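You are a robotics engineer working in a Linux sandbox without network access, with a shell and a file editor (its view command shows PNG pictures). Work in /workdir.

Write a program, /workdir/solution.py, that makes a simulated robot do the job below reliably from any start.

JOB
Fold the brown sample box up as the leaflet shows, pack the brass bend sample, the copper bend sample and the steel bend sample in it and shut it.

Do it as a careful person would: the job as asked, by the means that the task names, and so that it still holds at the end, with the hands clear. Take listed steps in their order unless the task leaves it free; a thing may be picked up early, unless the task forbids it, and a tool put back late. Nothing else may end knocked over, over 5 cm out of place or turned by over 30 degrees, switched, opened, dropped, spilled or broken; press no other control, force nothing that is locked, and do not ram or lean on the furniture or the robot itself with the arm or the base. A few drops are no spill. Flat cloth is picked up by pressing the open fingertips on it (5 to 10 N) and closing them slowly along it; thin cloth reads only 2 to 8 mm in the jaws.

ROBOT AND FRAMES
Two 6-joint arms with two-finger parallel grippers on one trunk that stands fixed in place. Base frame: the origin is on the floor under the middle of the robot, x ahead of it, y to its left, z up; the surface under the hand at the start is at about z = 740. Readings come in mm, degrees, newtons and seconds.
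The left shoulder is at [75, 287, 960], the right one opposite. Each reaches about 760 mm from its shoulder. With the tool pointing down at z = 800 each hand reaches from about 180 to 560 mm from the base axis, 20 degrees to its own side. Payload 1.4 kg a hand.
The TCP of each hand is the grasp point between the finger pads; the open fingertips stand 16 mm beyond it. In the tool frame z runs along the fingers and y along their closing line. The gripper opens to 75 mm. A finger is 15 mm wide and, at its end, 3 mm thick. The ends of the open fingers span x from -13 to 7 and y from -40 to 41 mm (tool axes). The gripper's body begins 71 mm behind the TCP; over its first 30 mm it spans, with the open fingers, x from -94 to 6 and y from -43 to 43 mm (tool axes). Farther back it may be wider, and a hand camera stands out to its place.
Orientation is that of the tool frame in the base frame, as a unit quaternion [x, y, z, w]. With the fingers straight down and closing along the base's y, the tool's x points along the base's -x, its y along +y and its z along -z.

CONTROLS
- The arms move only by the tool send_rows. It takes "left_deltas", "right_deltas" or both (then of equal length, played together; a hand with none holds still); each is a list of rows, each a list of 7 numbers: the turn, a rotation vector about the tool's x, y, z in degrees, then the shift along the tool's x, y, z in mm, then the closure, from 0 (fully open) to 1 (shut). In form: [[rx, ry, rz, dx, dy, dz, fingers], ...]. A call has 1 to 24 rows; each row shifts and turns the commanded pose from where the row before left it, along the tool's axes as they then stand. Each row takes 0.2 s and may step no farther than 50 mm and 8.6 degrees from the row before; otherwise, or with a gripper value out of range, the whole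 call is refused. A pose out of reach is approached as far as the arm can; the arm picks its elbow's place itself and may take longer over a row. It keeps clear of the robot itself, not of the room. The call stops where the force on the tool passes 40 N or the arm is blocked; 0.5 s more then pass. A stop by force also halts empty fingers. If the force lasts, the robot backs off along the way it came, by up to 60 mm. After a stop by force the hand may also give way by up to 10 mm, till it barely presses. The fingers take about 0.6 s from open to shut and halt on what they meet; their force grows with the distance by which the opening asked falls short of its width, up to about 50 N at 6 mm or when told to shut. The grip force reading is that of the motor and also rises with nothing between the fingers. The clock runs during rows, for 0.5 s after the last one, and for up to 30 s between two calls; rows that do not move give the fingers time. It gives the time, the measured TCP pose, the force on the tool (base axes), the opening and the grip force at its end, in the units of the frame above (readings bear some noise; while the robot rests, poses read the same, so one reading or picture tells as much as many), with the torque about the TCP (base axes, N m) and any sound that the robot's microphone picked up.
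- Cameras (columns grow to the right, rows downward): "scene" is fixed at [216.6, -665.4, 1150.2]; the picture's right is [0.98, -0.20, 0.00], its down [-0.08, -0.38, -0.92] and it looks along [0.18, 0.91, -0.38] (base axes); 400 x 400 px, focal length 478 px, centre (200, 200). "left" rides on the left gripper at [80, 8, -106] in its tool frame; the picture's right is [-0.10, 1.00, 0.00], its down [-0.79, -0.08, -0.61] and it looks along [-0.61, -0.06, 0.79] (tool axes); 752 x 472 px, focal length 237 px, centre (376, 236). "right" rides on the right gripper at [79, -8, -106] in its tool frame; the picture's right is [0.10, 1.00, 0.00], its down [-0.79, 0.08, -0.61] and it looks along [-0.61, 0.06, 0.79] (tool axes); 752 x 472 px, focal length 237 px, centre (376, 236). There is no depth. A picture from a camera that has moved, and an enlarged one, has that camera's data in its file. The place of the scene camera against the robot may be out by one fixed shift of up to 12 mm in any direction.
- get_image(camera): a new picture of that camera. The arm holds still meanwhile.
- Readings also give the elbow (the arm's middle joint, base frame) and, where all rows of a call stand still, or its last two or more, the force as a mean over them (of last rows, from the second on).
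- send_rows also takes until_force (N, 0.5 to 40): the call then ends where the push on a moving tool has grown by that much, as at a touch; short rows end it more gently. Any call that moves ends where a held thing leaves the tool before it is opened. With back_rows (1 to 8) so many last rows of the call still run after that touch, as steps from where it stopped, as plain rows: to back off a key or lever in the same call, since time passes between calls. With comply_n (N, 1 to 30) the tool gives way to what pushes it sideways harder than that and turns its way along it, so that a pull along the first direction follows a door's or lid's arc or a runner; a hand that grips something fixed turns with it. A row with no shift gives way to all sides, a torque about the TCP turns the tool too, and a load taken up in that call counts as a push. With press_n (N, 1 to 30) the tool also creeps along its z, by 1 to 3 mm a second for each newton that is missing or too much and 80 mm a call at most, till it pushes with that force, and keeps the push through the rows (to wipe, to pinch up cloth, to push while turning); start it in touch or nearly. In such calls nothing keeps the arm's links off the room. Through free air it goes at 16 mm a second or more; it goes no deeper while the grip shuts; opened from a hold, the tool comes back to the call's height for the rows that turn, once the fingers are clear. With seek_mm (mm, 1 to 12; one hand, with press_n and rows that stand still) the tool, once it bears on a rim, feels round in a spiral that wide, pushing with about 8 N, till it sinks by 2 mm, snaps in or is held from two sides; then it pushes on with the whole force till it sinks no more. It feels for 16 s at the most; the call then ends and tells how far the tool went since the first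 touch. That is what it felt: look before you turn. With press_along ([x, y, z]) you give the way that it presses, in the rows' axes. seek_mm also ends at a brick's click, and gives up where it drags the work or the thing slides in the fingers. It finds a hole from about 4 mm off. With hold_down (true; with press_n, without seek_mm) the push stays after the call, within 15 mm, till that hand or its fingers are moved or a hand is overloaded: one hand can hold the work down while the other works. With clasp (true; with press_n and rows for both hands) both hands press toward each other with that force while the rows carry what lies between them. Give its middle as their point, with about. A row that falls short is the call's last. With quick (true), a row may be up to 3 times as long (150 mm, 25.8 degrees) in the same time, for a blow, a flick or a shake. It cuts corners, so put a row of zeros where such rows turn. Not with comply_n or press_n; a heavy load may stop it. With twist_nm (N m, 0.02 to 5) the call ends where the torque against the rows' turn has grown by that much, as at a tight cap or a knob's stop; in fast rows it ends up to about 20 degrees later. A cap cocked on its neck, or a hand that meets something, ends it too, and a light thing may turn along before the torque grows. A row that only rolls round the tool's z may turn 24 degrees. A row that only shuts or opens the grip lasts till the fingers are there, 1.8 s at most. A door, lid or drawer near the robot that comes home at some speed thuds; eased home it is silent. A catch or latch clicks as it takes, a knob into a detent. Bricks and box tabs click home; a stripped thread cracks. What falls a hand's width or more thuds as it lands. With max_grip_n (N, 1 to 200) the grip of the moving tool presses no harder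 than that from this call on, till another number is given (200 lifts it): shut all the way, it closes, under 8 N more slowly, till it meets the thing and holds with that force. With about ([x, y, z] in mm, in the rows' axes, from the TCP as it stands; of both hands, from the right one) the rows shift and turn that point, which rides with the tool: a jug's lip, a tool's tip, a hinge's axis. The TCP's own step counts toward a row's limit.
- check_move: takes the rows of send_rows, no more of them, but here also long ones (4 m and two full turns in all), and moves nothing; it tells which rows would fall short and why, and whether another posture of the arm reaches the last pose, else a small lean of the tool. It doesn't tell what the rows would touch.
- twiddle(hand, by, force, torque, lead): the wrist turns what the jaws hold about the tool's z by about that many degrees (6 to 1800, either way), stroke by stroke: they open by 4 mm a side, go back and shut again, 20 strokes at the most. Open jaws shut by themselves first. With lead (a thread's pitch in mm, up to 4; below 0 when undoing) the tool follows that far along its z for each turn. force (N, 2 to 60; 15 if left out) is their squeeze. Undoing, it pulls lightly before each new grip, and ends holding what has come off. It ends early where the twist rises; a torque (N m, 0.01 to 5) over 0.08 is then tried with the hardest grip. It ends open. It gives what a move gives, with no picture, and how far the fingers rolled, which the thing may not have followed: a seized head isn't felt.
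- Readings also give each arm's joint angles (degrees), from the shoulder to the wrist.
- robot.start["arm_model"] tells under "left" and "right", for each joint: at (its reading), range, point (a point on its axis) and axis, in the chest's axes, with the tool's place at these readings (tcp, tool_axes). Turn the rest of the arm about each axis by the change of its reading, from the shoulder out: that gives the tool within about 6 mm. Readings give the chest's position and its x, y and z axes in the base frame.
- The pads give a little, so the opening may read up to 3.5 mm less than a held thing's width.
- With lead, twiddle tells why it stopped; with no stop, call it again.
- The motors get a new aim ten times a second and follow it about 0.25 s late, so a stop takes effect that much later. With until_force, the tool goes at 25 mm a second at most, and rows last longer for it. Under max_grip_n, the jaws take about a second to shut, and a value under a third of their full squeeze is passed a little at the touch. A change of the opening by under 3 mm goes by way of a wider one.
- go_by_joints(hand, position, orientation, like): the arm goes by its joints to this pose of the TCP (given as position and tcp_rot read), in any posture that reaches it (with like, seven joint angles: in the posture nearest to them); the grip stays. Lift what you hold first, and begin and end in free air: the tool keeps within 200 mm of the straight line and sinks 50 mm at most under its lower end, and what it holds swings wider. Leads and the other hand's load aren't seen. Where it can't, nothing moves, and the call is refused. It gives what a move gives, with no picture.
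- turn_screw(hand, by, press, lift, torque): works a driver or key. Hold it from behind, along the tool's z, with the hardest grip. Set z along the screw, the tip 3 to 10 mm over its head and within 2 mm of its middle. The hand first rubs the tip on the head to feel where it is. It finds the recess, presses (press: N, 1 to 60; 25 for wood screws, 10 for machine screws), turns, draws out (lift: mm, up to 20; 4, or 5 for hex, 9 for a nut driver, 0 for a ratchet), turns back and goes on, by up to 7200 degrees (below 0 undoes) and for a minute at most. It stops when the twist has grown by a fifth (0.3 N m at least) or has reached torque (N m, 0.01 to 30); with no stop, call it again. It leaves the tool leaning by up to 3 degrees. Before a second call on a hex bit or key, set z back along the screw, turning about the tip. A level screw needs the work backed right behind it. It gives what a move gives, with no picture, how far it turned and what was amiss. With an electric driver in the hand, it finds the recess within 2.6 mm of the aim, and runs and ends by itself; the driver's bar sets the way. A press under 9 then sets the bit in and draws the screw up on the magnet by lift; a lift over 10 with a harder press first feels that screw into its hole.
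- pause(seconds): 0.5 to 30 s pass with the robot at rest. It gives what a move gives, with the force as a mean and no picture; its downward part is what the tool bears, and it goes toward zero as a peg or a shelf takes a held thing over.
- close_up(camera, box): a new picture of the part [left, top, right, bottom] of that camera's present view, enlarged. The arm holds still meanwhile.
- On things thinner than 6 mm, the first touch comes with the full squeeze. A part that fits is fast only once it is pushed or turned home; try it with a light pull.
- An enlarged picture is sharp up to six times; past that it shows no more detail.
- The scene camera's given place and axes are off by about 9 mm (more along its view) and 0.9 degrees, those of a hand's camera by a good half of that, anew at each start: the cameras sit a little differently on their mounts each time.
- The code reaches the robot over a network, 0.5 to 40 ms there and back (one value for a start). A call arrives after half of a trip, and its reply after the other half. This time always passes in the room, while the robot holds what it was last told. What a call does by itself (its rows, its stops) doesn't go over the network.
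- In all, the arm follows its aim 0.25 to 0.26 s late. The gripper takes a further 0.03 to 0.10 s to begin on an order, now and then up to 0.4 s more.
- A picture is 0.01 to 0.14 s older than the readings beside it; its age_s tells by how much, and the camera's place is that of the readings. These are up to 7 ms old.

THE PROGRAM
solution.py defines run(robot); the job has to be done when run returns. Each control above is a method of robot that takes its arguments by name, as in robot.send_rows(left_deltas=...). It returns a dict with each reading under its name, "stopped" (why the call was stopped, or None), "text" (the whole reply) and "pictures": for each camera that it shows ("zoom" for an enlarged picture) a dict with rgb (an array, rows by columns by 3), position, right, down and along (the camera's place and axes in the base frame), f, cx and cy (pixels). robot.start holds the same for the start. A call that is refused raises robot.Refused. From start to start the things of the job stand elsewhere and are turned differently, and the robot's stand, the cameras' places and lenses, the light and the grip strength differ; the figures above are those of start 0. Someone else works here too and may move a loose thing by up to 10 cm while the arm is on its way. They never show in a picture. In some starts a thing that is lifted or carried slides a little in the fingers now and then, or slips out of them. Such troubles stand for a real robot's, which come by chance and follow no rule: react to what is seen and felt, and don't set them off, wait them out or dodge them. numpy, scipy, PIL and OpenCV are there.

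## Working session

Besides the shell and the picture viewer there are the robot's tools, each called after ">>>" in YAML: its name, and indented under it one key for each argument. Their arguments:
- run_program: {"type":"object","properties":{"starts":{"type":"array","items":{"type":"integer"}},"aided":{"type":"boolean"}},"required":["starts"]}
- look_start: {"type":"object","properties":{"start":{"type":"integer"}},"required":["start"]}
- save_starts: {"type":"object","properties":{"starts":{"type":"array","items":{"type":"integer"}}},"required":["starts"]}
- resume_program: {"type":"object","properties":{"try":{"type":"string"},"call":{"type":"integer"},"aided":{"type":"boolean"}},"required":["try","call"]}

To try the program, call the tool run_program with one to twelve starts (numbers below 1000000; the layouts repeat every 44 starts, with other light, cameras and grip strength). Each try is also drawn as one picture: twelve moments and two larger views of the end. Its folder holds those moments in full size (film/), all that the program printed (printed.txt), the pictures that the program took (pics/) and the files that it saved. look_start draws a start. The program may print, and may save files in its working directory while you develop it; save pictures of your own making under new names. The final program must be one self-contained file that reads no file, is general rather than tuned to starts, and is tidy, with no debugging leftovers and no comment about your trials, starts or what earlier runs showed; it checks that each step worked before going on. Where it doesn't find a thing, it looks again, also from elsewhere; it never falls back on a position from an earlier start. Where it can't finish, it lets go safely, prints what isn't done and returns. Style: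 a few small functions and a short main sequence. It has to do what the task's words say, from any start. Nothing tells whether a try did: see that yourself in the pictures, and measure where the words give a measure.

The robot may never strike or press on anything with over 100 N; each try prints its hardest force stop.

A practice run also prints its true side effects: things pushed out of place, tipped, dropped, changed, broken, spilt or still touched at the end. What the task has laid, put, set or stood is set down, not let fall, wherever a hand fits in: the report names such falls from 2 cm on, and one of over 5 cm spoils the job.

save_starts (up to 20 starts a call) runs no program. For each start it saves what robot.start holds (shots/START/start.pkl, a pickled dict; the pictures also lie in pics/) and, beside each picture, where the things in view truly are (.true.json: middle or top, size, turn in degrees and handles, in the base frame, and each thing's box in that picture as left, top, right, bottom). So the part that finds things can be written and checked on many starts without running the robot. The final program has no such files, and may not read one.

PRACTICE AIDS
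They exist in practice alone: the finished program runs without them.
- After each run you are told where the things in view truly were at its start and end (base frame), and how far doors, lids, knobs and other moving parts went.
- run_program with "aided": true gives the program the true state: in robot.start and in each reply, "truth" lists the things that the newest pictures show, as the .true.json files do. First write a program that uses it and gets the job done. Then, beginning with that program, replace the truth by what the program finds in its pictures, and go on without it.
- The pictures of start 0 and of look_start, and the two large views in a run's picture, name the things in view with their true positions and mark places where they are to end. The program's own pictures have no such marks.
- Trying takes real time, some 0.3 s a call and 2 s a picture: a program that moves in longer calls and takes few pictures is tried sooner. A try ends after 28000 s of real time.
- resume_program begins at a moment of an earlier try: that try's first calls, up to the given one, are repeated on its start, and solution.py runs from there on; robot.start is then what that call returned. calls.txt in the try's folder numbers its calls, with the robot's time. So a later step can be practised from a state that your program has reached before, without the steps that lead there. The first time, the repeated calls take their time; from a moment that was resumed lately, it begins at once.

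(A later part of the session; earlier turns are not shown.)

```bash
cd /workdir; d=$(ls -d runs/* | tail -1); cat $d/printed.txt; ls $d/pics | wc -l
```

```text
0.0 None [267.9, 57.1, 956.4] [0.006, 1.0, 0.002, 0.006] [0.1, -0.3, -0.3] [44.3, 16.9, 0.0, 90.3, 72.3, 90.6, 43.6] 75.0 ['scene', 'right', 'left']
clock: 0.8
left_position: [267.9, 57.0, 956.4]
left_tcp_rot: [0.006, 1.0, 0.002, 0.007]
left_ft_force: [-0.1, 0.4, 0.8]
left_mean force: [0.09, 0.03, -0.25]
left_wrist_torque: [0.04, 0.03, -0.01]
left_finger_gap: 75.0
left_gripper_force: 0.0
left_joint angles: [44.3, 16.9, 0.0, 90.3, 72.3, 90.7, 43.6]
left_elbow: [128.8, 232.1, 1213.0]
right_position: [281.6, -180.3, 1006.0]
right_tcp_rot: [-0.002, 1.0, 0.004, -0.001]
right_ft_force: [-0.4, 0.4, 0.0]
right_mean force: [-0.03, -0.06, -0.07]
right_wrist_torque: [0.02, 0.06, 0.0]
right_finger_gap: 75.0
right_gripper_force: 0.1
right_joint angles: [24.0, 4.2, 0.0, 94.3, 81.3, 89.5, 23.8]
right_elbow: [96.1, -284.0, 1223.0]
left joints allow a turn about the tool's z of: [170.0, -70.0]
chest position: [-0.1, 0.1, 959.9]
chest axes: [[1.0, 0.0, 0.0], [0.0, 1.0, 0.0], [0.0, 0.0, 1.0]]
dict_keys(['stopped', 'text', 'clock', 'left_position', 'left_tcp_rot', 'left_ft_force', 'left_mean force', 'left_wrist_torque', 'left_finger_gap', 'left_gripper_force', 'left_joint angles', 'left_elbow', 'right_position', 'right_tcp_rot', 'right_ft_force', 'right_mean force', 'right_wrist_torque', 'right_finger_gap', 'right_gripper_force', 'right_joint angles', 'right_elbow', "left joints allow a turn about the tool's z of", 'chest position', 'chest axes', 'pictures'])
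0.8 None [267.9, 57.0, 956.4] [0.006, 1.0, 0.002, 0.007] [-0.1, 0.4, 0.8] [44.3, 16.9, 0.0, 90.3, 72.3, 90.7, 43.6] 75.0 []
0.7585830688476562
1.5 None [267.9, 57.0, 956.4] [0.006, 1.0, 0.002, 0.007] [1.2, 0.5, 0.6] [44.3, 16.9, 0.0, 90.3, 72.3, 90.7, 43.6] 75.0 []
0.6404454708099365
2.2 None [267.9, 57.0, 956.4] [0.006, 1.0, 0.002, 0.007] [0.4, 0.4, 0.1] [44.3, 16.9, 0.0, 90.3, 72.3, 90.7, 43.6] 75.0 []
0.5538949966430664
3.0 None [267.9, 57.0, 956.4] [0.006, 1.0, 0.002, 0.007] [0.1, 0.2, 0.0] [44.3, 16.9, 0.0, 90.3, 72.3, 90.7, 43.6] 75.0 []
0.6710724830627441
3.7 None [266.3, 59.2, 943.0] [0.005, 1.0, 0.003, 0.004] [1.0, -0.8, 1.3] [44.3, 16.9, 0.0, 93.4, 69.6, 90.7, 43.6] 75.0 []
0.7076108455657959
4.4 None [265.5, 59.9, 924.6] [0.005, 1.0, 0.002, 0.006] [-0.5, -0.3, 0.5] [44.3, 17.0, 0.0, 97.5, 65.1, 90.7, 43.7] 75.0 []
0.7164914608001709
5.2 None [266.4, 58.6, 905.1] [0.005, 1.0, 0.001, 0.007] [-0.2, -0.3, 0.2] [44.3, 18.2, 0.0, 100.5, 60.8, 90.7, 43.7] 75.0 []
0.6883578300476074
5.9 None [269.1, 56.6, 902.7] [0.005, 1.0, -0.003, 0.01] [-0.9, 0.1, 0.9] [44.2, 18.5, 0.0, 100.6, 59.9, 90.7, 43.7] 75.0 []
1.129822015762329
6.6 None [269.2, 57.6, 900.5] [0.004, 1.0, 0.001, 0.008] [-2.2, 1.2, -0.2] [44.1, 18.9, 0.0, 100.6, 59.9, 90.7, 43.6] 75.0 []
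0.6497721672058105
7.4 None [269.5, 58.4, 898.8] [0.004, 1.0, 0.003, 0.005] [-1.4, 2.7, 0.0] [44.0, 19.2, 0.0, 100.6, 59.9, 90.7, 43.6] 75.0 []
0.6332533359527588
8.1 None [271.0, 59.1, 897.8] [0.003, 1.0, 0.003, 0.004] [-3.0, 1.5, -1.0] [43.7, 19.5, 0.0, 100.4, 60.0, 90.7, 43.4] 75.0 []
0.47739076614379883
8.9 None [273.1, 59.9, 896.9] [0.003, 1.0, 0.004, 0.004] [-2.4, 1.8, -1.0] [43.4, 19.9, 0.0, 100.2, 59.9, 90.7, 43.1] 75.0 []
0.6046607494354248
9.6 None [275.6, 59.4, 897.2] [0.003, 1.0, 0.004, 0.005] [-1.9, 1.8, -1.1] [43.2, 20.1, 0.0, 99.7, 59.9, 90.7, 42.8] 75.0 []
0.8127021789550781
10.3 None [275.6, 59.1, 897.3] [0.004, 1.0, 0.002, 0.005] [-0.9, 2.1, -1.0] [43.2, 20.1, 0.0, 99.7, 60.0, 90.7, 42.8] 75.0 []
0.8395323753356934
11.1 None [274.9, 58.4, 897.3] [0.004, 1.0, 0.002, 0.006] [-1.1, 0.8, -0.5] [43.4, 20.1, 0.0, 99.6, 60.0, 90.7, 42.8] 75.0 []
0.9667894840240479
11.8 None [274.7, 58.1, 897.4] [0.005, 1.0, 0.003, 0.006] [-0.2, -0.6, 0.4] [43.4, 20.1, 0.0, 99.6, 59.9, 90.7, 42.9] 75.0 []
0.714895486831665
12.5 None [274.4, 57.7, 897.7] [0.005, 1.0, 0.003, 0.006] [0.8, -1.4, 0.7] [43.5, 20.1, 0.0, 99.6, 59.9, 90.7, 42.9] 75.0 []
0.5720841884613037
13.3 None [272.5, 58.0, 896.5] [0.007, 1.0, 0.004, 0.005] [2.2, -1.3, 0.7] [43.7, 20.1, 0.0, 99.9, 59.9, 90.7, 42.9] 75.0 []
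0.6880557537078857
14.0 None [269.7, 58.8, 894.6] [0.009, 1.0, 0.007, 0.002] [2.3, -1.8, 0.7] [43.9, 20.1, 0.0, 100.5, 59.9, 90.7, 43.0] 75.0 []
0.6285903453826904
14.8 None [267.5, 60.2, 904.3] [0.009, 1.0, 0.009, -0.002] [-0.2, 1.3, -1.6] [44.1, 19.4, 0.0, 99.2, 62.3, 90.7, 43.0] 75.0 []
0.7243273258209229
15.5 None [269.8, 57.2, 927.1] [0.009, 1.0, 0.005, 0.004] [1.0, 0.4, -1.0] [44.1, 18.5, 0.0, 95.1, 66.5, 90.7, 43.1] 75.0 []
0.6312332153320312
16.2 None [270.4, 56.9, 946.9] [0.009, 1.0, 0.005, 0.003] [0.7, 0.6, -1.3] [44.1, 18.1, 0.0, 91.1, 71.0, 90.7, 43.1] 75.0 []
0.9949133396148682
21.6 None [269.3, 57.6, 913.8] [0.008, 1.0, 0.0, 0.009] [0.5, -0.9, 0.3] [44.2, 18.1, 0.0, 98.5, 62.6, 90.7, 43.3] 0.0 []
3.92633056640625
24.1 None [269.6, 57.3, 913.5] [0.008, 1.0, -0.001, 0.01] [1.1, -0.4, 1.8] [44.2, 18.1, 0.0, 98.6, 62.5, 90.7, 43.3] 0.0 []
2.004781484603882
taken dict_keys(['stopped', 'text', 'taken', 'pictures'])
0.9206080436706543
{'stopped': None, 'text': 'left hand would fall short: row 1 (row 1: joint 4 at its end (1 is at the shoulder); short by 320.0 mm and 0.0 degrees; no clear posture reaches the last pose from here)', 'left hand would fall short': 'row 1 (row 1: joint 4 at its end (1 is at the shoulder); short by 320.0 mm and 0.0 degrees; no clear posture reaches the last pose from here)', 'pictures': {}}
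0.19573473930358887
8
```

```bash
cd /workdir; cat > dev/kin.py <<'E'
import numpy as np, math
from scipy.spatial.transform import Rotation as Rot
def rotv(v):
    v=np.asarray(v,float); a=math.sqrt(v@v)
    if a<1e-12: return np.eye(3)
    x,y,z=v/a; K=np.array([[0,-z,y],[z,0,-x],[-y,x,0]])
    return np.eye(3)+math.sin(a)*K+(1-math.cos(a))*K@K
def logr(R): return Rot.from_matrix(R).as_rotvec()
def pose(R,p):
    T=np.eye(4); T[:3,:3]=R; T[:3,3]=p; return T
def inv(T): return pose(T[:3,:3].T,-T[:3,:3].T@T[:3,3])
def rx(d): return rotv([math.radians(d),0,0])
def ry(d): return rotv([0,math.radians(d),0])
def rz(d): return rotv([0,0,math.radians(d)])
DOWN=np.diag([-1.,1,-1])
IDX=[0,1,3,4,5,6]
class Chain:
    def __init__(s,m,chest=(0,0,960)):
        s.q0=np.radians(np.array(m['at'])[IDX]); s.lim=np.radians(np.array(m['range'])[IDX])
        s.p=np.array(m['point'])[IDX]+chest; a=np.array(m['axis'])[IDX]; s.a=a/np.linalg.norm(a,axis=1)[:,None]
        U,_,V=np.linalg.svd(np.array(m['tool_axes']).T)
        s.T0=pose(U@V,np.array(m['tcp'])+chest)
    def fk(s,q,full=False):
        R=np.eye(3); t=np.zeros(3); P=[];A=[];L=[]
        for j in range(6):
            P.append(R@s.p[j]+t); A.append(R@s.a[j])
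            Rj=rotv(s.a[j]*(q[j]-s.q0[j])); t=t+R@(s.p[j]-Rj@s.p[j]); R=R@Rj
        T=pose(R,t)@s.T0
        if not full: return T
        P=np.array(P);A=np.array(A)
        return T,np.vstack([np.cross(A,T[:3,3]-P).T,A.T]),P,A
    def ik(s,T,q,n=30):
        q=q.copy(); W=np.array([1,1,1,200,200,200.])
        for _ in range(n):
            F,J,_,_=s.fk(q,True)
            e=np.r_[T[:3,3]-F[:3,3],logr(T[:3,:3]@F[:3,:3].T)]*W
            if e@e<0.01: break
            J=J*W[:,None]; d=np.linalg.solve(J.T@J+25*np.eye(6),J.T@e)
            q=np.clip(q+d*min(1,0.4/np.abs(d).max()),s.lim[:,0],s.lim[:,1])
        return q,math.sqrt(e@e)
E
cat > dev/lib0.py <<'E'
import pickle
LOG=[]
class Hand:
    def __init__(s,robot,name):
        s.robot=robot; s.n=name; s.ch=Chain(robot.start['arm_model'][name]); s.take(robot.start)
        s.cmd=s.T.copy(); s.grip=float(np.clip(1-s.gap/75,0,1)) if s.gap<74 else 0.
    def take(s,r):
        n=s.n; s.T=pose(Rot.from_quat(r[n+'_tcp_rot']).as_matrix(),r[n+'_position'])
        s.q=np.radians(np.array(r[n+'_joint angles'])[IDX]); s.F=np.array(r.get(n+'_mean force',r[n+'_ft_force'])); s.M=np.array(r[n+'_wrist_torque']); s.gap=r[n+'_finger_gap']
def interp(A,B,t): return pose(A[:3,:3]@rotv(t*logr(A[:3,:3].T@B[:3,:3])),A[:3,3]+t*(B[:3,3]-A[:3,3]))
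def steps(A,B,mm=30,deg=7):
    n=max(1,int(np.ceil(max(np.linalg.norm(B[:3,3]-A[:3,3])/mm,np.degrees(np.linalg.norm(logr(A[:3,:3].T@B[:3,:3])))/deg))))
    return [interp(A,B,(i+1)/n) for i in range(n)]
class Bot:
    def __init__(s,robot):
        s.robot=robot; s.L=Hand(robot,'left'); s.R=Hand(robot,'right'); s.last=robot.start
    def play(s,paths,**kw):
        n=max(len(p) for p in paths.values())
        for i in range(0,n,24):
            args={}
            for h,p in paths.items():
                rows=[]
                for k in range(i,min(n,i+24)):
                    T=p[min(k,len(p)-1)]; D=inv(h.cmd)@T
                    rows.append([*np.degrees(logr(D[:3,:3])).tolist(),*D[:3,3].tolist(),float(h.grip)]); h.cmd=T.copy()
                args[h.n+'_deltas']=rows
            r=s.robot.send_rows(**args,**kw); s.L.take(r); s.R.take(r); s.last=r
            LOG.append(dict(kind='move',r={k:v for k,v in r.items() if k not in('pictures','text')},cmdL=s.L.cmd.copy(),cmdR=s.R.cmd.copy()))
            if r['stopped']: print('STOP',r['clock'],r['stopped']); return r
        return r
    def go(s,h,T,mm=30,deg=7,**kw): return s.play({h:steps(h.cmd,T,mm,deg)},**kw)
    def shot(s,cam,box=None,tag=''):
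        r=s.robot.get_image(camera=cam) if box is None else s.robot.close_up(camera=cam,box=box)
        p=r['pictures'][cam if box is None else 'zoom']
        LOG.append(dict(kind='pic',cam=cam,tag=tag,pic=p,truth=r.get('truth'),r={k:v for k,v in s.last.items() if k not in('pictures','text')},cmdL=s.L.cmd.copy(),cmdR=s.R.cmd.copy()))
        return r
def dump(): pickle.dump(LOG,open('log.pkl','wb'))
E
cat > dev/e1.py <<'E'
def run(robot):
    B=Bot(robot); L,R=B.L,B.R
    LOG.append(dict(kind='start',start=robot.start))
    B.go(R,pose(DOWN,[300,-330,1000]))
    try:
        B.shot('left')
        for p,Rm in [([430,110,900],ry(30)@DOWN),([430,250,900],ry(30)@DOWN)]:
            B.go(L,pose(Rm,p)); B.shot('left')
            for bx in ([188,0,564,236],[188,118,564,354]): B.shot('left',bx)
        for p,Rm in [([400,110,850],DOWN),([400,110,790],DOWN),([330,60,790],DOWN),([480,200,790],DOWN),([380,110,790],rz(-60)@DOWN),([380,110,790],rz(-110)@DOWN),
                     ([380,110,790],rz(-90)@ry(-35)@DOWN),([380,110,790],ry(-35)@DOWN),([380,110,790],rx(35)@DOWN),([380,110,790],rx(-35)@DOWN),([380,110,790],rz(45)@DOWN),([400,110,850],DOWN)]:
            B.go(L,pose(Rm,p)); B.shot('left')
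        L.grip=1; B.play({L:[L.cmd]*4}); B.shot('left'); B.shot('left',[280,140,470,330]); B.shot('scene',[100,30,300,230])
        B.go(L,pose(DOWN,[300,380,1000]))
        for p,Rm in [([350,50,900],DOWN),([350,50,790],DOWN),([380,50,790],rz(60)@DOWN),([380,50,790],rz(90)@ry(-35)@DOWN),([380,50,790],rx(35)@DOWN),([330,0,790],rz(30)@DOWN),([350,50,900],DOWN)]:
            B.go(R,pose(Rm,p)); B.shot('right')
    finally: dump()
E
cat dev/kin.py dev/lib0.py dev/e1.py > solution.py
```

```text
(no output)
```

>>> run_program:
  starts: [13]
  aided: true

```text
start 13: the program ran to its end; ended at 51 s after 53 calls; force stops 0; side effects: none; picture: runs/005_start13/film.png
truly, at the start (base frame, mm): brown sample box middle [410.0, 108.0, 742.0], turned -9.0 degrees; brass bend sample middle [328.0, -221.0, 749.0], turned 119.0 degrees; brown sample box inside top [411.0, 110.0, 743.0], turned -9.0 degrees; copper bend sample middle [410.0, -242.0, 749.0], turned 131.0 degrees; steel bend sample middle [470.0, -155.0, 749.0], turned -16.0 degrees; brown sample box left front ear middle [289.0, 16.0, 742.0], turned to 0.0 degrees (shut 90.0, open 0.0); brown sample box left side middle [307.0, 125.0, 742.0], turned to -0.0 degrees (shut 90.0, open 0.0); brown sample box front wall middle [393.0, 0.0, 742.0], turned to 0.0 degrees (shut 90.0, open 0.0); brown sample box wall top middle [388.0, -29.0, 742.0], turned to 0.0 degrees (shut 90.0, open 0.0); brown sample box inner wall middle [383.0, -57.0, 742.0], turned to 0.0 degrees (shut 90.0, open 0.0); brown sample box left back ear middle [325.0, 233.0, 742.0], turned to -0.0 degrees (shut 90.0, open 0.0); brown sample box back wall middle [428.0, 216.0, 742.0], turned to -0.1 degrees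 (shut 90.0, open 0.0); brown sample box right front ear middle [496.0, -17.0, 742.0], turned to 0.0 degrees (shut 90.0, open 0.0); brown sample box right side middle [514.0, 91.0, 742.0], turned to -0.0 degrees (shut 90.0, open 0.0); brown sample box left lid wing middle [353.0, 338.0, 741.0], turned to 0.0 degrees (shut 90.0, open 0.0); brown sample box right back ear middle [531.0, 199.0, 742.0], turned to -0.0 degrees (shut 90.0, open 0.0)
truly, at the end (base frame, mm): brown sample box middle [410.0, 108.0, 742.0], turned -9.0 degrees; brass bend sample middle [328.0, -221.0, 749.0], turned 119.0 degrees; brown sample box inside top [411.0, 110.0, 743.0], turned -9.0 degrees; copper bend sample middle [410.0, -242.0, 749.0], turned 131.0 degrees; steel bend sample middle [470.0, -155.0, 749.0], turned -16.0 degrees; brown sample box front wall middle [393.0, 0.0, 742.0], turned to 0.0 degrees (shut 90.0, open 0.0); brown sample box left front ear middle [289.0, 16.0, 742.0], turned to 0.0 degrees (shut 90.0, open 0.0); brown sample box wall top middle [388.0, -29.0, 742.0], turned to 0.0 degrees (shut 90.0, open 0.0); brown sample box left side middle [307.0, 125.0, 742.0], turned to -0.0 degrees (shut 90.0, open 0.0); brown sample box inner wall middle [383.0, -57.0, 742.0], turned to 0.0 degrees (shut 90.0, open 0.0); brown sample box right front ear middle [496.0, -17.0, 742.0], turned to 0.0 degrees (shut 90.0, open 0.0); brown sample box right side middle [514.0, 91.0, 742.0], turned to -0.0 degrees (shut 90.0, open 0.0); brown sample box back wall middle [428.0, 216.0, 742.0], turned to -0.1 degrees (shut 90.0, open 0.0); brown sample box left back ear middle [325.0, 233.0, 742.0], turned to -0.0 degrees (shut 90.0, open 0.0); brown sample box left lid wing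 middle [353.0, 338.0, 741.0], turned to 0.0 degrees (shut 90.0, open 0.0); brown sample box right back ear middle [531.0, 199.0, 742.0], turned to -0.0 degrees (shut 90.0, open 0.0)
truly, parts that move: brown sample box left front ear turns from 90 (shut) to 0 (open) degrees: 0 at the start, 0 to 0 on the way, 0 at the end; brown sample box left side turns from 90 (shut) to 0 (open) degrees: -0 at the start, -0 to -0 on the way, -0 at the end; brown sample box front wall turns from 90 (shut) to 0 (open) degrees: 0 at the start, 0 to 0 on the way, 0 at the end; brown sample box wall top turns from 90 (shut) to 0 (open) degrees: 0 at the start, 0 to 0 on the way, 0 at the end; brown sample box inner wall turns from 90 (shut) to 0 (open) degrees: 0 at the start, 0 to 0 on the way, 0 at the end; brown sample box left back ear turns from 90 (shut) to 0 (open) degrees: -0 at the start, -0 to -0 on the way, -0 at the end; brown sample box back wall turns from 90 (shut) to 0 (open) degrees: -0.1 at the start, -0.1 to -0.1 on the way, -0.1 at the end; brown sample box right front ear turns from 90 (shut) to 0 (open) degrees: 0 at the start, 0 to 0 on the way, 0 at the end
```

```bash
cd /workdir; ls runs/005_start13 ; cat > dev/mont.py <<'E'
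import sys,pickle,cv2,numpy as np
def mont(imgs,cols=4,w=500,out='/tmp/m.png',labels=None):
    h=int(w*472/752); rows=(len(imgs)+cols-1)//cols
    W=np.zeros((rows*h,cols*w,3),np.uint8)
    for i,im in enumerate(imgs):
        im=np.asarray(im); k=min(w/im.shape[1],h/im.shape[0]); t=cv2.resize(im,None,fx=k,fy=k,interpolation=cv2.INTER_AREA)[:h,:w].copy()
        cv2.putText(t,str(i if labels is None else labels[i]),(4,16),0,0.55,(255,255,0),1,cv2.LINE_AA)
        W[i//cols*h:i//cols*h+t.shape[0],i%cols*w:i%cols*w+t.shape[1]]=t
    cv2.imwrite(out,W[...,::-1])
if __name__=='__main__':
    L=pickle.load(open(sys.argv[1]+'/log.pkl','rb')); P=[e for e in L if e['kind']=='pic']
    mont([e['pic']['rgb'] for e in P],cols=5,w=400)
E
python3 dev/mont.py runs/005_start13
```

```text
calls.txt
film
film.png
log.pkl
pics
printed.txt
solution.py
```

View /tmp/m.png

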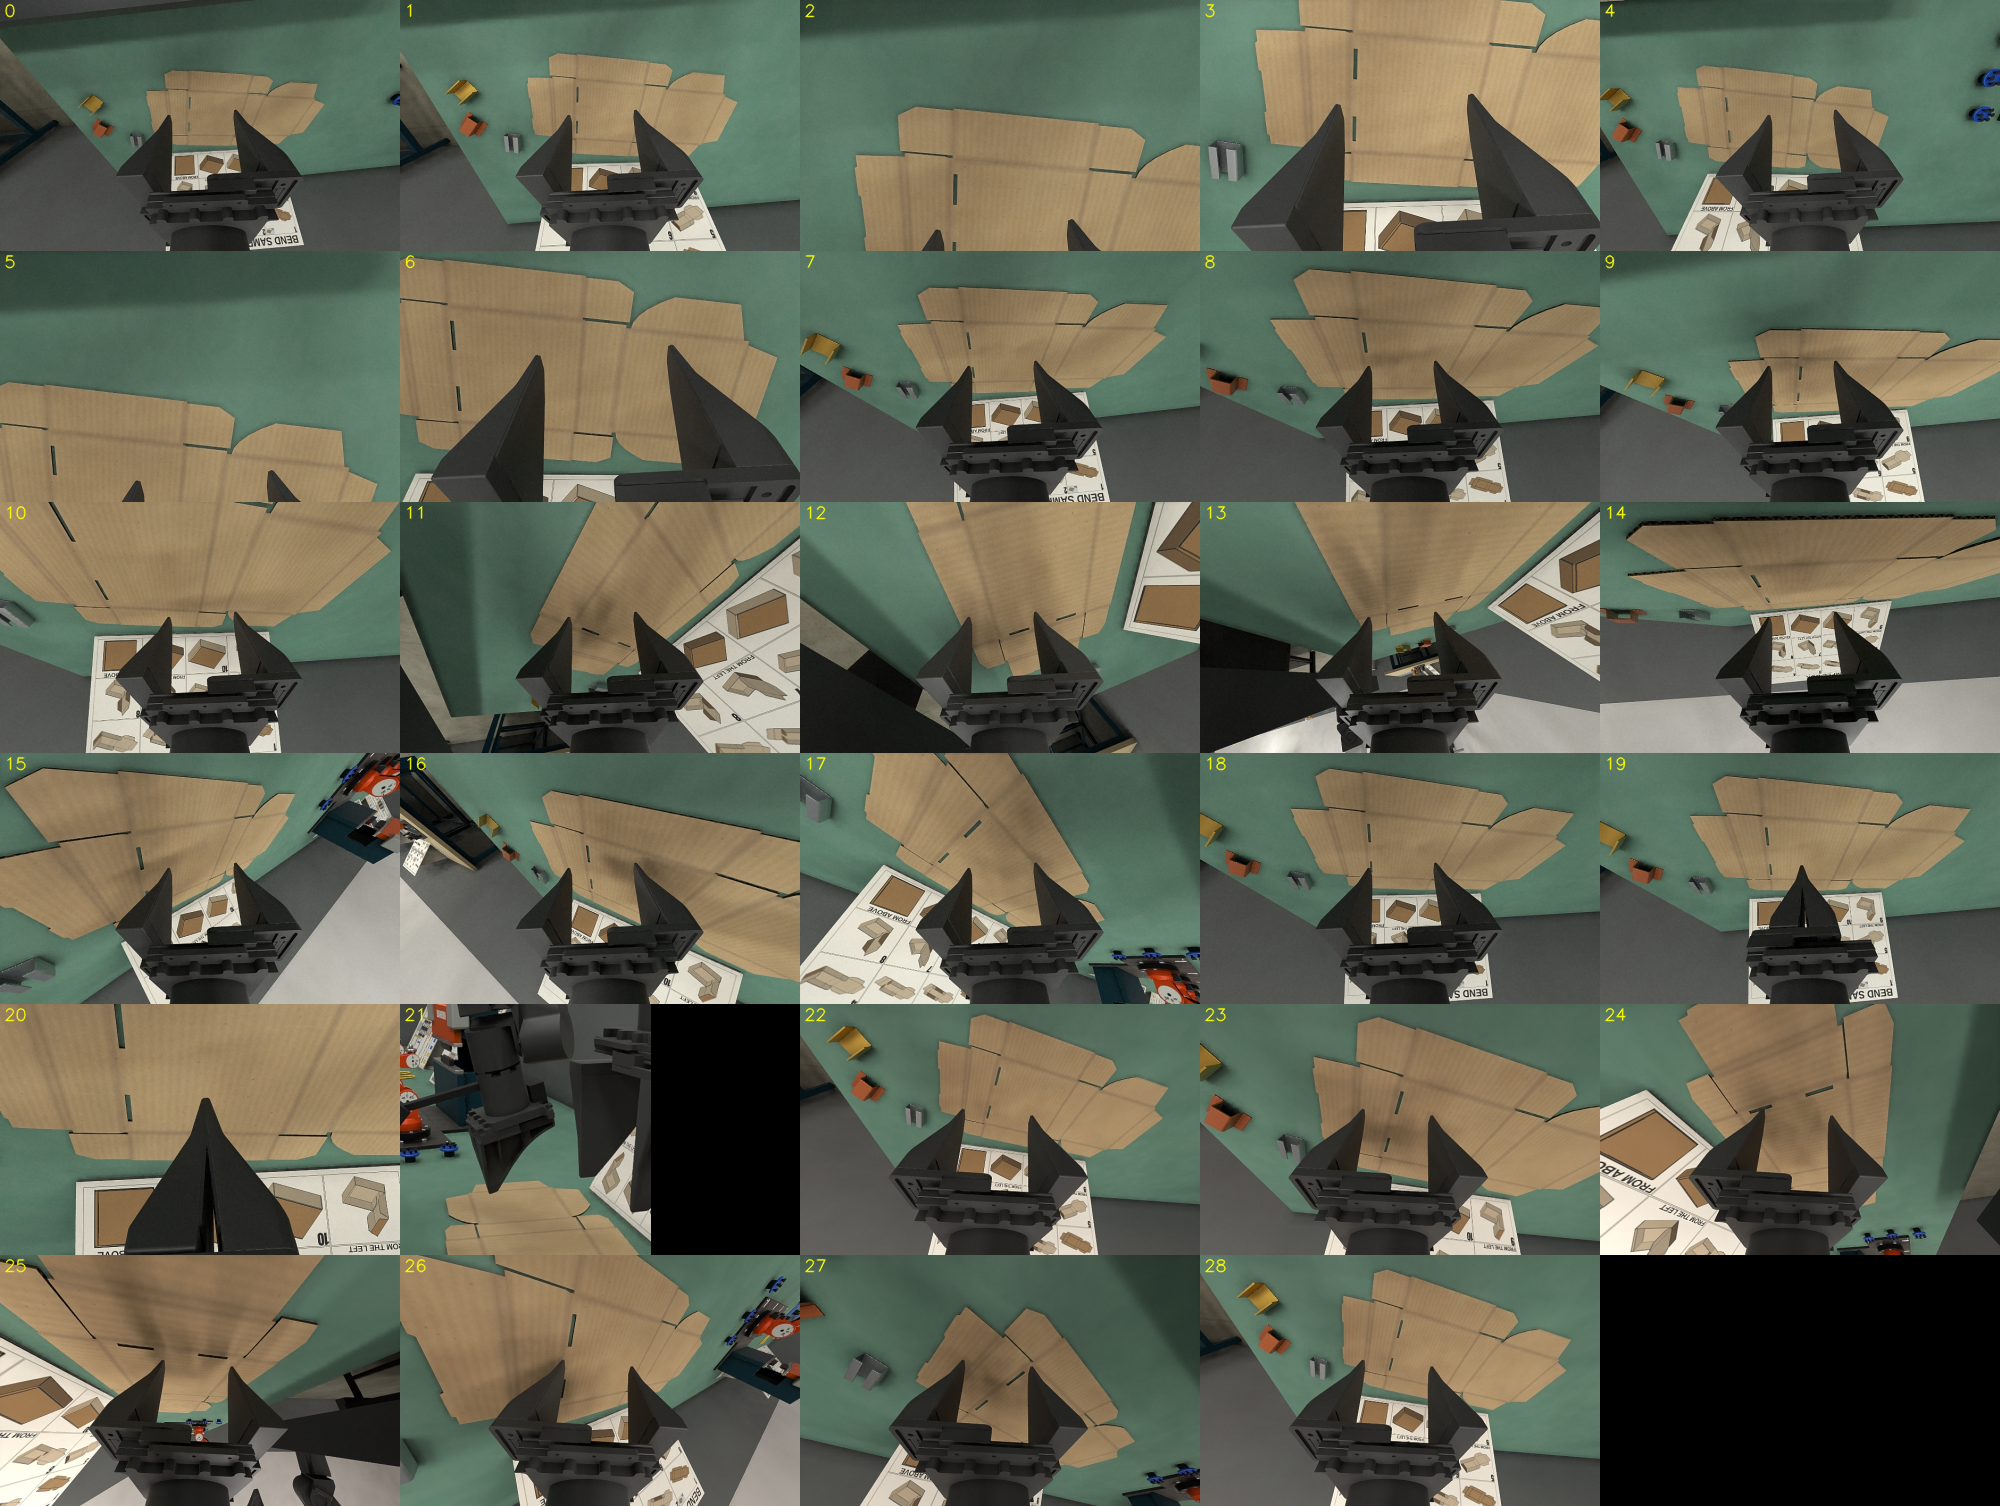

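```bash
cd /workdir; cat > /tmp/a.py <<'E'
import pickle,cv2,numpy as np,sys
sys.path.insert(0,'dev')
from kin import *
L=pickle.load(open('runs/005_start13/log.pkl','rb')); P=[e for e in L if e['kind']=='pic']
def cam(p): return pose(np.array([p['right'],p['down'],p['along']]).T,p['position'])
Tb=pose(rz(-9.2),[410.3,108,743])
def rect(p,Tc,s=3):
    K=np.array([[p['f'],0,p['cx']-.5],[0,p['f'],p['cy']-.5],[0,0,1]])
    M=inv(Tc)@Tb
    A=np.array([[0,1/s,-160],[1/s,0,-220],[0,0,1]])
    H=K@M[:3][:,[0,1,3]]@A
    return cv2.warpPerspective(p['rgb'],H,(600*s,320*s),flags=cv2.INTER_CUBIC|cv2.WARP_INVERSE_MAP)
ims=[rect(P[i]['pic'],cam(P[i]['pic'])) for i in (19,)]
im=np.vstack(ims).copy()
for v in range(-200,380,20): cv2.line(im,((v+220)*3,0),((v+220)*3,8),(255,255,0)); cv2.putText(im,str(v),((v+220)*3-12,20),0,0.4,(255,255,0))
for u in range(-140,160,20): cv2.line(im,(0,(u+160)*3),(8,(u+160)*3),(255,255,0)); cv2.putText(im,str(u),(10,(u+160)*3+4),0,0.4,(255,255,0))
cv2.imwrite('/tmp/m.png',im[...,::-1])
print(P[19]['pic']['position'],P[19]['r']['left_position'])
for i in (0,8,19,20): print({k:v for k,v in P[i]['pic'].items() if k!='rgb'})
E
python3 /tmp/a.py
```

```text
[227.8  93.8 947.9] [331.6, 86.5, 865.0]
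{'position': array([ 186.4,   65.3, 1061.1]), 'right': array([0.1096, 0.9939, 0.0036]), 'down': array([ 0.7779, -0.088 ,  0.6221]), 'along': array([ 0.6187, -0.0655, -0.7828]), 'f': 236.7, 'cx': 376.0, 'cy': 236.0, 'age_s': 0.031}
{'position': array([242.6,  93. , 903.3]), 'right': array([0.0961, 0.9952, 0.0154]), 'down': array([ 0.6126, -0.0714,  0.7871]), 'along': array([ 0.7845, -0.0663, -0.6167]), 'f': 236.7, 'cx': 376.0, 'cy': 236.0, 'age_s': 0.037}
{'position': array([227.8,  93.8, 947.9]), 'right': array([0.0918, 0.9955, 0.0213]), 'down': array([ 0.614 , -0.0735,  0.7859]), 'along': array([ 0.7839, -0.0591, -0.618 ]), 'f': 236.7, 'cx': 376.0, 'cy': 236.0, 'age_s': 0.046}
{'position': array([227.8,  93.8, 947.9]), 'right': array([0.0918, 0.9955, 0.0213]), 'down': array([ 0.614 , -0.0735,  0.7859]), 'along': array([ 0.7839, -0.0591, -0.618 ]), 'f': 587.9, 'cx': 378.5, 'cy': 238.5, 'age_s': 0.019}
```

View /tmp/m.png

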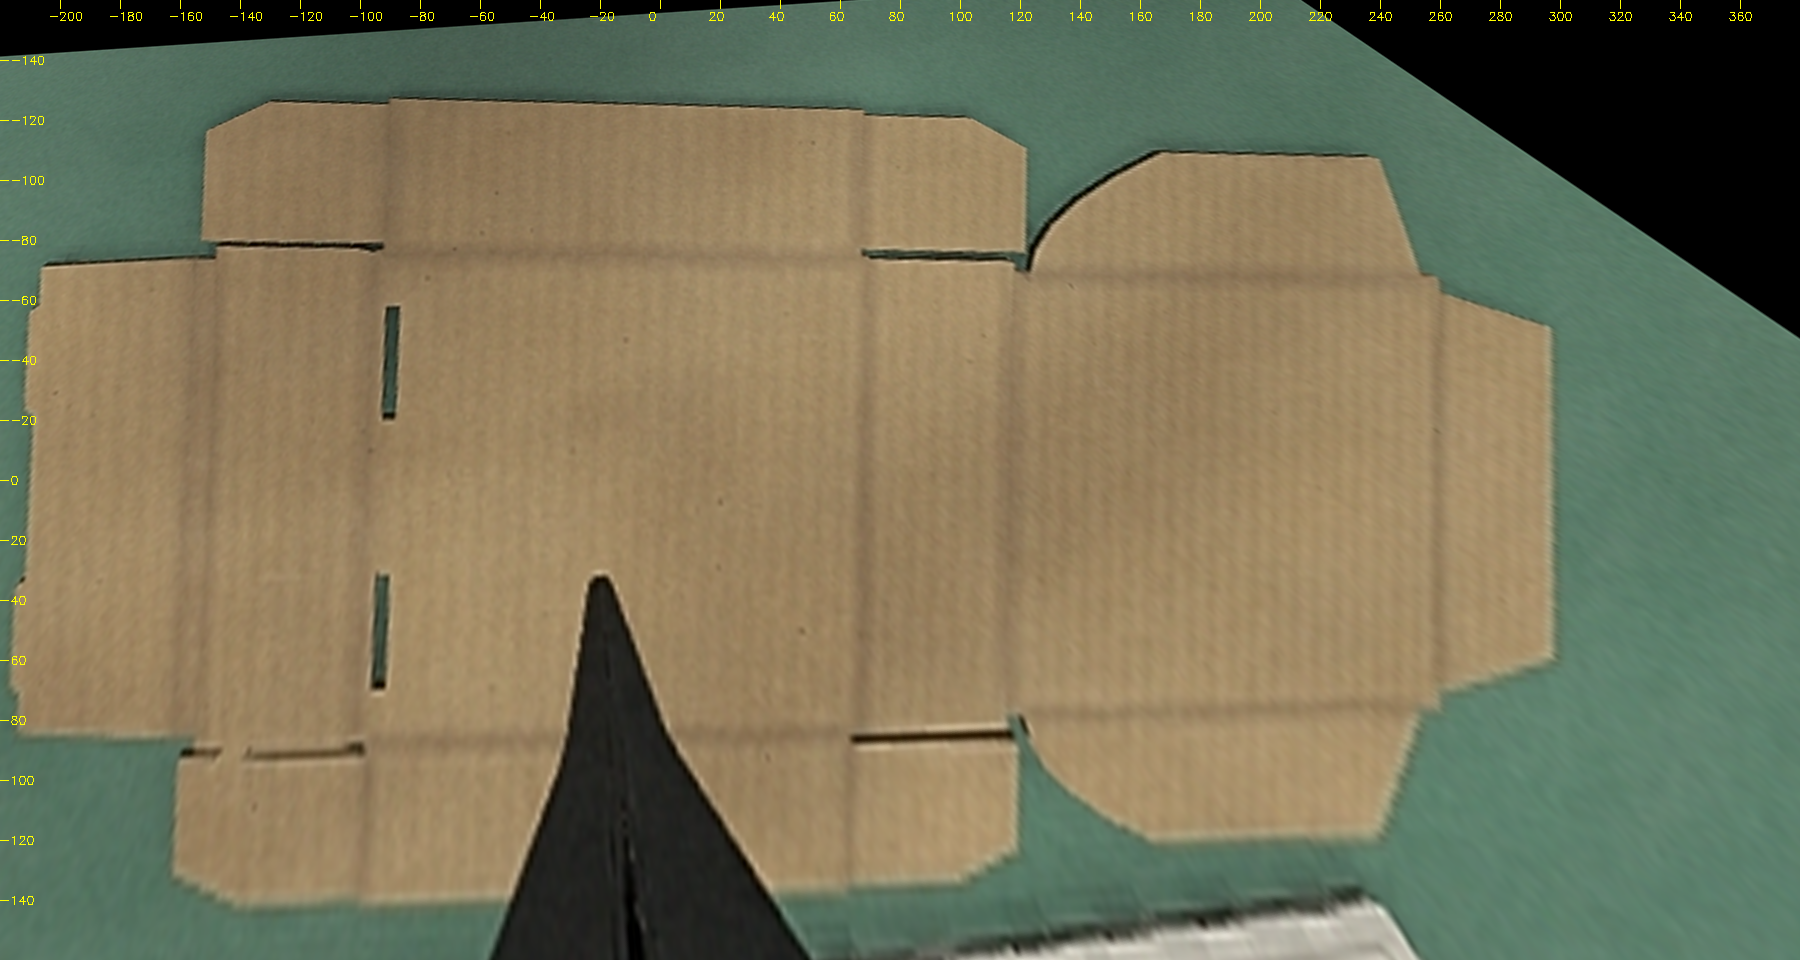

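```bash
cd /workdir; cat > /tmp/a.py <<'E'
import pickle,cv2,numpy as np,sys
sys.path.insert(0,'dev')
from kin import *
np.set_printoptions(precision=1,suppress=True,linewidth=200)
L=pickle.load(open('runs/005_start13/log.pkl','rb'))
ch={h:Chain(L[0]['start']['arm_model'][h]) for h in('left','right')}
prev=None
for e in L:
    if e['kind']!='move': continue
    r=e['r']
    for h,c in (('left',e['cmdL']),('right',e['cmdR'])):
        if prev is not None and np.allclose(prev['cmd'+h[0].upper()],c): continue
        T=pose(Rot.from_quat(r[h+'_tcp_rot']).as_matrix(),r[h+'_position']); q=np.array(r[h+'_joint angles'])[IDX]
        F=ch[h].fk(np.radians(q))
        print(r['clock'],h[0],c[:3,3],'d',T[:3,3]-c[:3,3],np.degrees(logr(T[:3,:3]@c[:3,:3].T)),'q',q,'fk',F[:3,3]-T[:3,3],np.degrees(logr(T[:3,:3]@F[:3,:3].T)),'F',np.array(r[h+'_ft_force']),[(k,v) for k,v in r.items() if 'short' in k or 'note' in k])
    prev=e
print(set(k for e in L if 'r' in e for k in e['r']))
E
python3 /tmp/a.py
```

```text
1.8 l [267.9  57.1 956.4] d [ 0.  -0.1  0. ] [-0.  -0.1 -0. ] q [44.3 16.9 90.3 72.3 90.7 43.6] fk [0.4 0.1 0.2] [0.1 0.  0. ] F [-0.1  0.4  0.8] []
1.8 r [ 300. -330. 1000.] d [-5.   2.3  0.8] [-0.1  0.1 -1.4] q [-5.8  2.  97.8 80.3 90.1 -4.4] fk [-0.   0.1  0.3] [-0.  0.  0.] F [-1.6  0.2 -0.6] []
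3.2 l [430. 110. 900.] d [-75.3 -25.7  26.8] [  0.1 -16.9   0.1] q [29.9 41.6 63.5 86.3 83.6 29.4] fk [0.1 0.  0.2] [ 0.  0. -0.] F [-3.8  2.4 -1.4] []
4.9 l [430. 250. 900.] d [-79.3 -30.   24.3] [  0.1 -13.6   1.3] q [11.5 32.  81.3 82.8 86.2 12.3] fk [ 0.2  0.  -0.2] [ 0.1 -0.1 -0.1] F [ 4.1 -0.5 -0.2] []
6.8 l [400. 110. 850.] d [-72.8 -21.4  17.6] [  0.1 -11.5  -2.2] q [ 37.5  18.8 107.7  44.4  97.   34.8] fk [-0.1  0.5  0. ] [-0.2 -0.  -0.1] F [ 2.7 -2.7 -0.5] []
7.7 l [400. 110. 790.] d [-54.3 -25.3  30.9] [ -0.5 -14.1   0. ] q [ 36.7  24.8 111.2  32.4  98.1  35.8] fk [-0.1 -0.2 -0.3] [-0.1 -0.   0.1] F [ 0.2 -0.3  0.8] []
8.9 l [330.  60. 790.] d [-46.  -26.2  12.6] [ -1.  -14.6  -2. ] q [ 49.6  25.  115.8  28.6 100.2  46.6] fk [-0.1 -0.1 -0. ] [0.  0.  0.1] F [-0.7 -0.7  0.9] []
10.9 l [480. 200. 790.] d [-48.7 -26.4  45.9] [  0.  -16.9   1.5] q [ 19.   27.4 103.6  33.   95.7  19.7] fk [0.2 0.3 0. ] [-0.   0.1  0. ] F [-3.1  1.5 -0.5] []
13.3 l [380. 110. 790.] d [-52.4 -24.3  12.6] [ -0.2 -13.5   1.5] q [ 45.   27.4 113.3  29.6  99.5 -14.3] fk [0.3 0.3 0.2] [-0.  0. -0.] F [ 1.6 -2.7 -0.5] []
15.5 l [380. 110. 790.] d [-52.3 -23.6  11.2] [  0.2 -13.6   2.3] q [ 50.   25.6 119.2  26.7 100.7 -58.6] fk [-0.1  0.  -0. ] [0.  0.1 0.1] F [ 2.  -2.7 -0.8] []
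17.4 l [380. 110. 790.] d [-48.8 -21.8  12.8] [  2.  -15.   -1.1] q [ 34.4  12.9 140.7  -4.   70.4 -56. ] fk [-0.1  0.2 -0.2] [-0.1 -0.  -0. ] F [ 2.7 -1.9 -0.1] []
20.7 l [380. 110. 790.] d [-47.5 -27.3  21. ] [ -0.7 -15.3  -2.3] q [ 50.8  13.9 145.1 -17.9 124.9  36.1] fk [ 0.2 -0.2  0.4] [ 0.2  0.  -0. ] F [-1.   1.8  0.8] []
22.9 l [380. 110. 790.] d [-40.5 -31.4  18.9] [ -2.2 -17.9  -1.8] q [ 48.5  46.7  84.1  64.8 124.1  57.2] fk [ 0.1 -0.3  0. ] [ 0.  0. -0.] F [-1.9  2.6  0.1] []
25.5 l [380. 110. 790.] d [-49.9 -18.8  12.6] [  3.4 -13.8   1.4] q [ 23.6  19.3 134.1   0.6  66.9  26. ] fk [ 0.1  0.2 -0.2] [-0.1  0.1  0.1] F [ 1.2 -1.6 -1.3] []
27.9 l [380. 110. 790.] d [-47.4 -29.   21.8] [ -2.3 -16.3  -2.4] q [ 35.2  18.  125.3  21.8  97.1  76.8] fk [ 0.  -0.2  0. ] [-0.  0.  0.] F [-2.3  2.5 -0.8] []
29.8 l [400. 110. 850.] d [-65.4 -27.5  14.5] [ -0.9 -14.7   2.2] q [ 37.9  18.  109.6  40.2  98.4  39.2] fk [-0.3 -0.2  0.3] [0.1 0.  0. ] F [-0.1  1.  -1.3] []
34.4 l [ 300.  380. 1000.] d [-96.2 -22.7 -16.4] [  1.1 -14.9   2.6] q [-20.9 -30.4 125.2  70.9  86.1 -17.9] fk [-0.3 -0.2 -0.4] [ 0.  -0.2  0.2] F [ 0.4 -0.5 -2. ] []
37.8 r [350.  50. 900.] d [4.1 0.5 4.3] [ 1.8 -1.   0.8] q [45.9 51.8 46.9 79.2 89.5 45.1] fk [ 0.2 -0.   0.3] [-0.   0.1 -0. ] F [-3.  -3.2 -1.6] []
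39.1 r [350.  50. 790.] d [-0.5 -1.8 12.5] [0.1 0.5 0.3] q [46.1 56.2 62.4 61.7 89.6 45.8] fk [-0.2 -0.4 -0.1] [ 0.1 -0.   0. ] F [-0.3  0.7  0.6] []
41.5 r [380.  50. 790.] d [2.7 0.5 7.6] [ 1.1 -0.5 -2.9] q [48.1 67.3 41.8 69.8 89.6 -9. ] fk [-0.6 -0.2 -0.3] [-0. -0.  0.] F [-5.  -5.9  0.2] []
43.5 r [380.  50. 790.] d [ -5.5  -8.5 -12. ] [-3.6  2.1 -2.1] q [ 42.5  42.2  96.5  19.3  66.9 -40.2] fk [-0.1 -0.5 -0.3] [-0. -0. -0.] F [ 2.2  1.6 -0.9] []
46.7 r [380.  50. 790.] d [ 3.4  2.  10.4] [-0.1 -2.9  2.1] q [35.4 45.1 92.1 19.7 62.9 37.9] fk [0.1 0.3 0.4] [-0.   0.1 -0.1] F [-0.6  0.6  0.4] []
48.7 r [330.   0. 790.] d [1.1 2.6 6.2] [ 1.6  0.1 -1. ] q [45.8 47.  80.9 50.9 88.8 17. ] fk [ 0.4 -0.  -0.1] [-0.1  0.   0.2] F [-3.  -2.8  0.8] []
50.7 r [350.  50. 900.] d [ 2.9 -1.5  7. ] [ 1.  -0.3  0.3] q [45.8 52.7 44.8 81.5 89.5 45.5] fk [ 0.1 -0.1  0. ] [-0.  0.  0.] F [-3.6 -3.9 -1.9] []
{'chest axes', 'truth', 'left_gripper_force', 'right_wrist_torque', 'left_wrist_torque', 'right_position', 'stopped', 'left hand out of reach, approached as far as the arm can', 'right_finger_gap', 'clock', 'left_joint angles', "right joints allow a turn about the tool's z of", 'left_mean force', 'left_elbow', 'chest position', 'right_gripper_force', 'left_tcp_rot', 'left_finger_gap', "left joints allow a turn about the tool's z of", 'left_position', 'right_joint angles', 'right_tcp_rot', 'right_ft_force', 'right_elbow', 'left_ft_force', 'right_mean force'}
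```

```bash
cd /workdir; cat > /tmp/a.py <<'E'
import pickle,cv2,numpy as np,sys
sys.path.insert(0,'dev')
from kin import *
im=cv2.imread('runs/002_start0/pics/006_zoom.png')
# crease/outline crossings in the picture -> box (u,v)
src=np.float32([[151,265],[294,160],[268,424],[597,44],[609,226]])
import json
p=json.load(open('runs/002_start0/pics/006_zoom.json'));print(p)
im0=cv2.imread('/tmp/m.png')
s=3
src=np.float32([[390,99],[864,110],[362,905],[850,890]])
dst=np.float32([[-80.6,-130.4],[80.6,-130.4],[-80.6,130.4],[80.6,130.4]])
H=cv2.getPerspectiveTransform(src,(dst+[220,160]).astype(np.float32)*s)
im=cv2.warpPerspective(im0,H,(1800,960),flags=cv2.INTER_CUBIC)
for v in range(-200,380,20): cv2.line(im,((v+220)*3,0),((v+220)*3,8),(255,255,0)); cv2.putText(im,str(v),((v+220)*3-12,20),0,0.4,(255,255,0))
for u in range(-140,160,20): cv2.line(im,(0,(u+160)*3),(8,(u+160)*3),(255,255,0)); cv2.putText(im,str(u),(10,(u+160)*3+4),0,0.4,(255,255,0))
for v in (-142,-135.1,-84.2,84,135.1,293.4): cv2.line(im,(int((v+220)*3),470),(int((v+220)*3),490),(0,0,255))
for u in (-79,79): cv2.line(im,(700,int((u+160)*3)),(720,int((u+160)*3)),(0,0,255))
for u in (-74.6,74.6): cv2.line(im,(1300,int((u+160)*3)),(1320,int((u+160)*3)),(0,0,255))
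cv2.imwrite('/tmp/m2.png',im)
E
python3 /tmp/a.py
```

```text
{'position': [177.0, 99.3, 1102.6], 'right': [0.1069, 0.9942, -0.0066], 'down': [0.7853, -0.0804, 0.6138], 'along': [0.6098, -0.0707, -0.7894], 'f': 385.2, 'cx': 263.7, 'cy': 384.1, 'age_s': 0.046}
```

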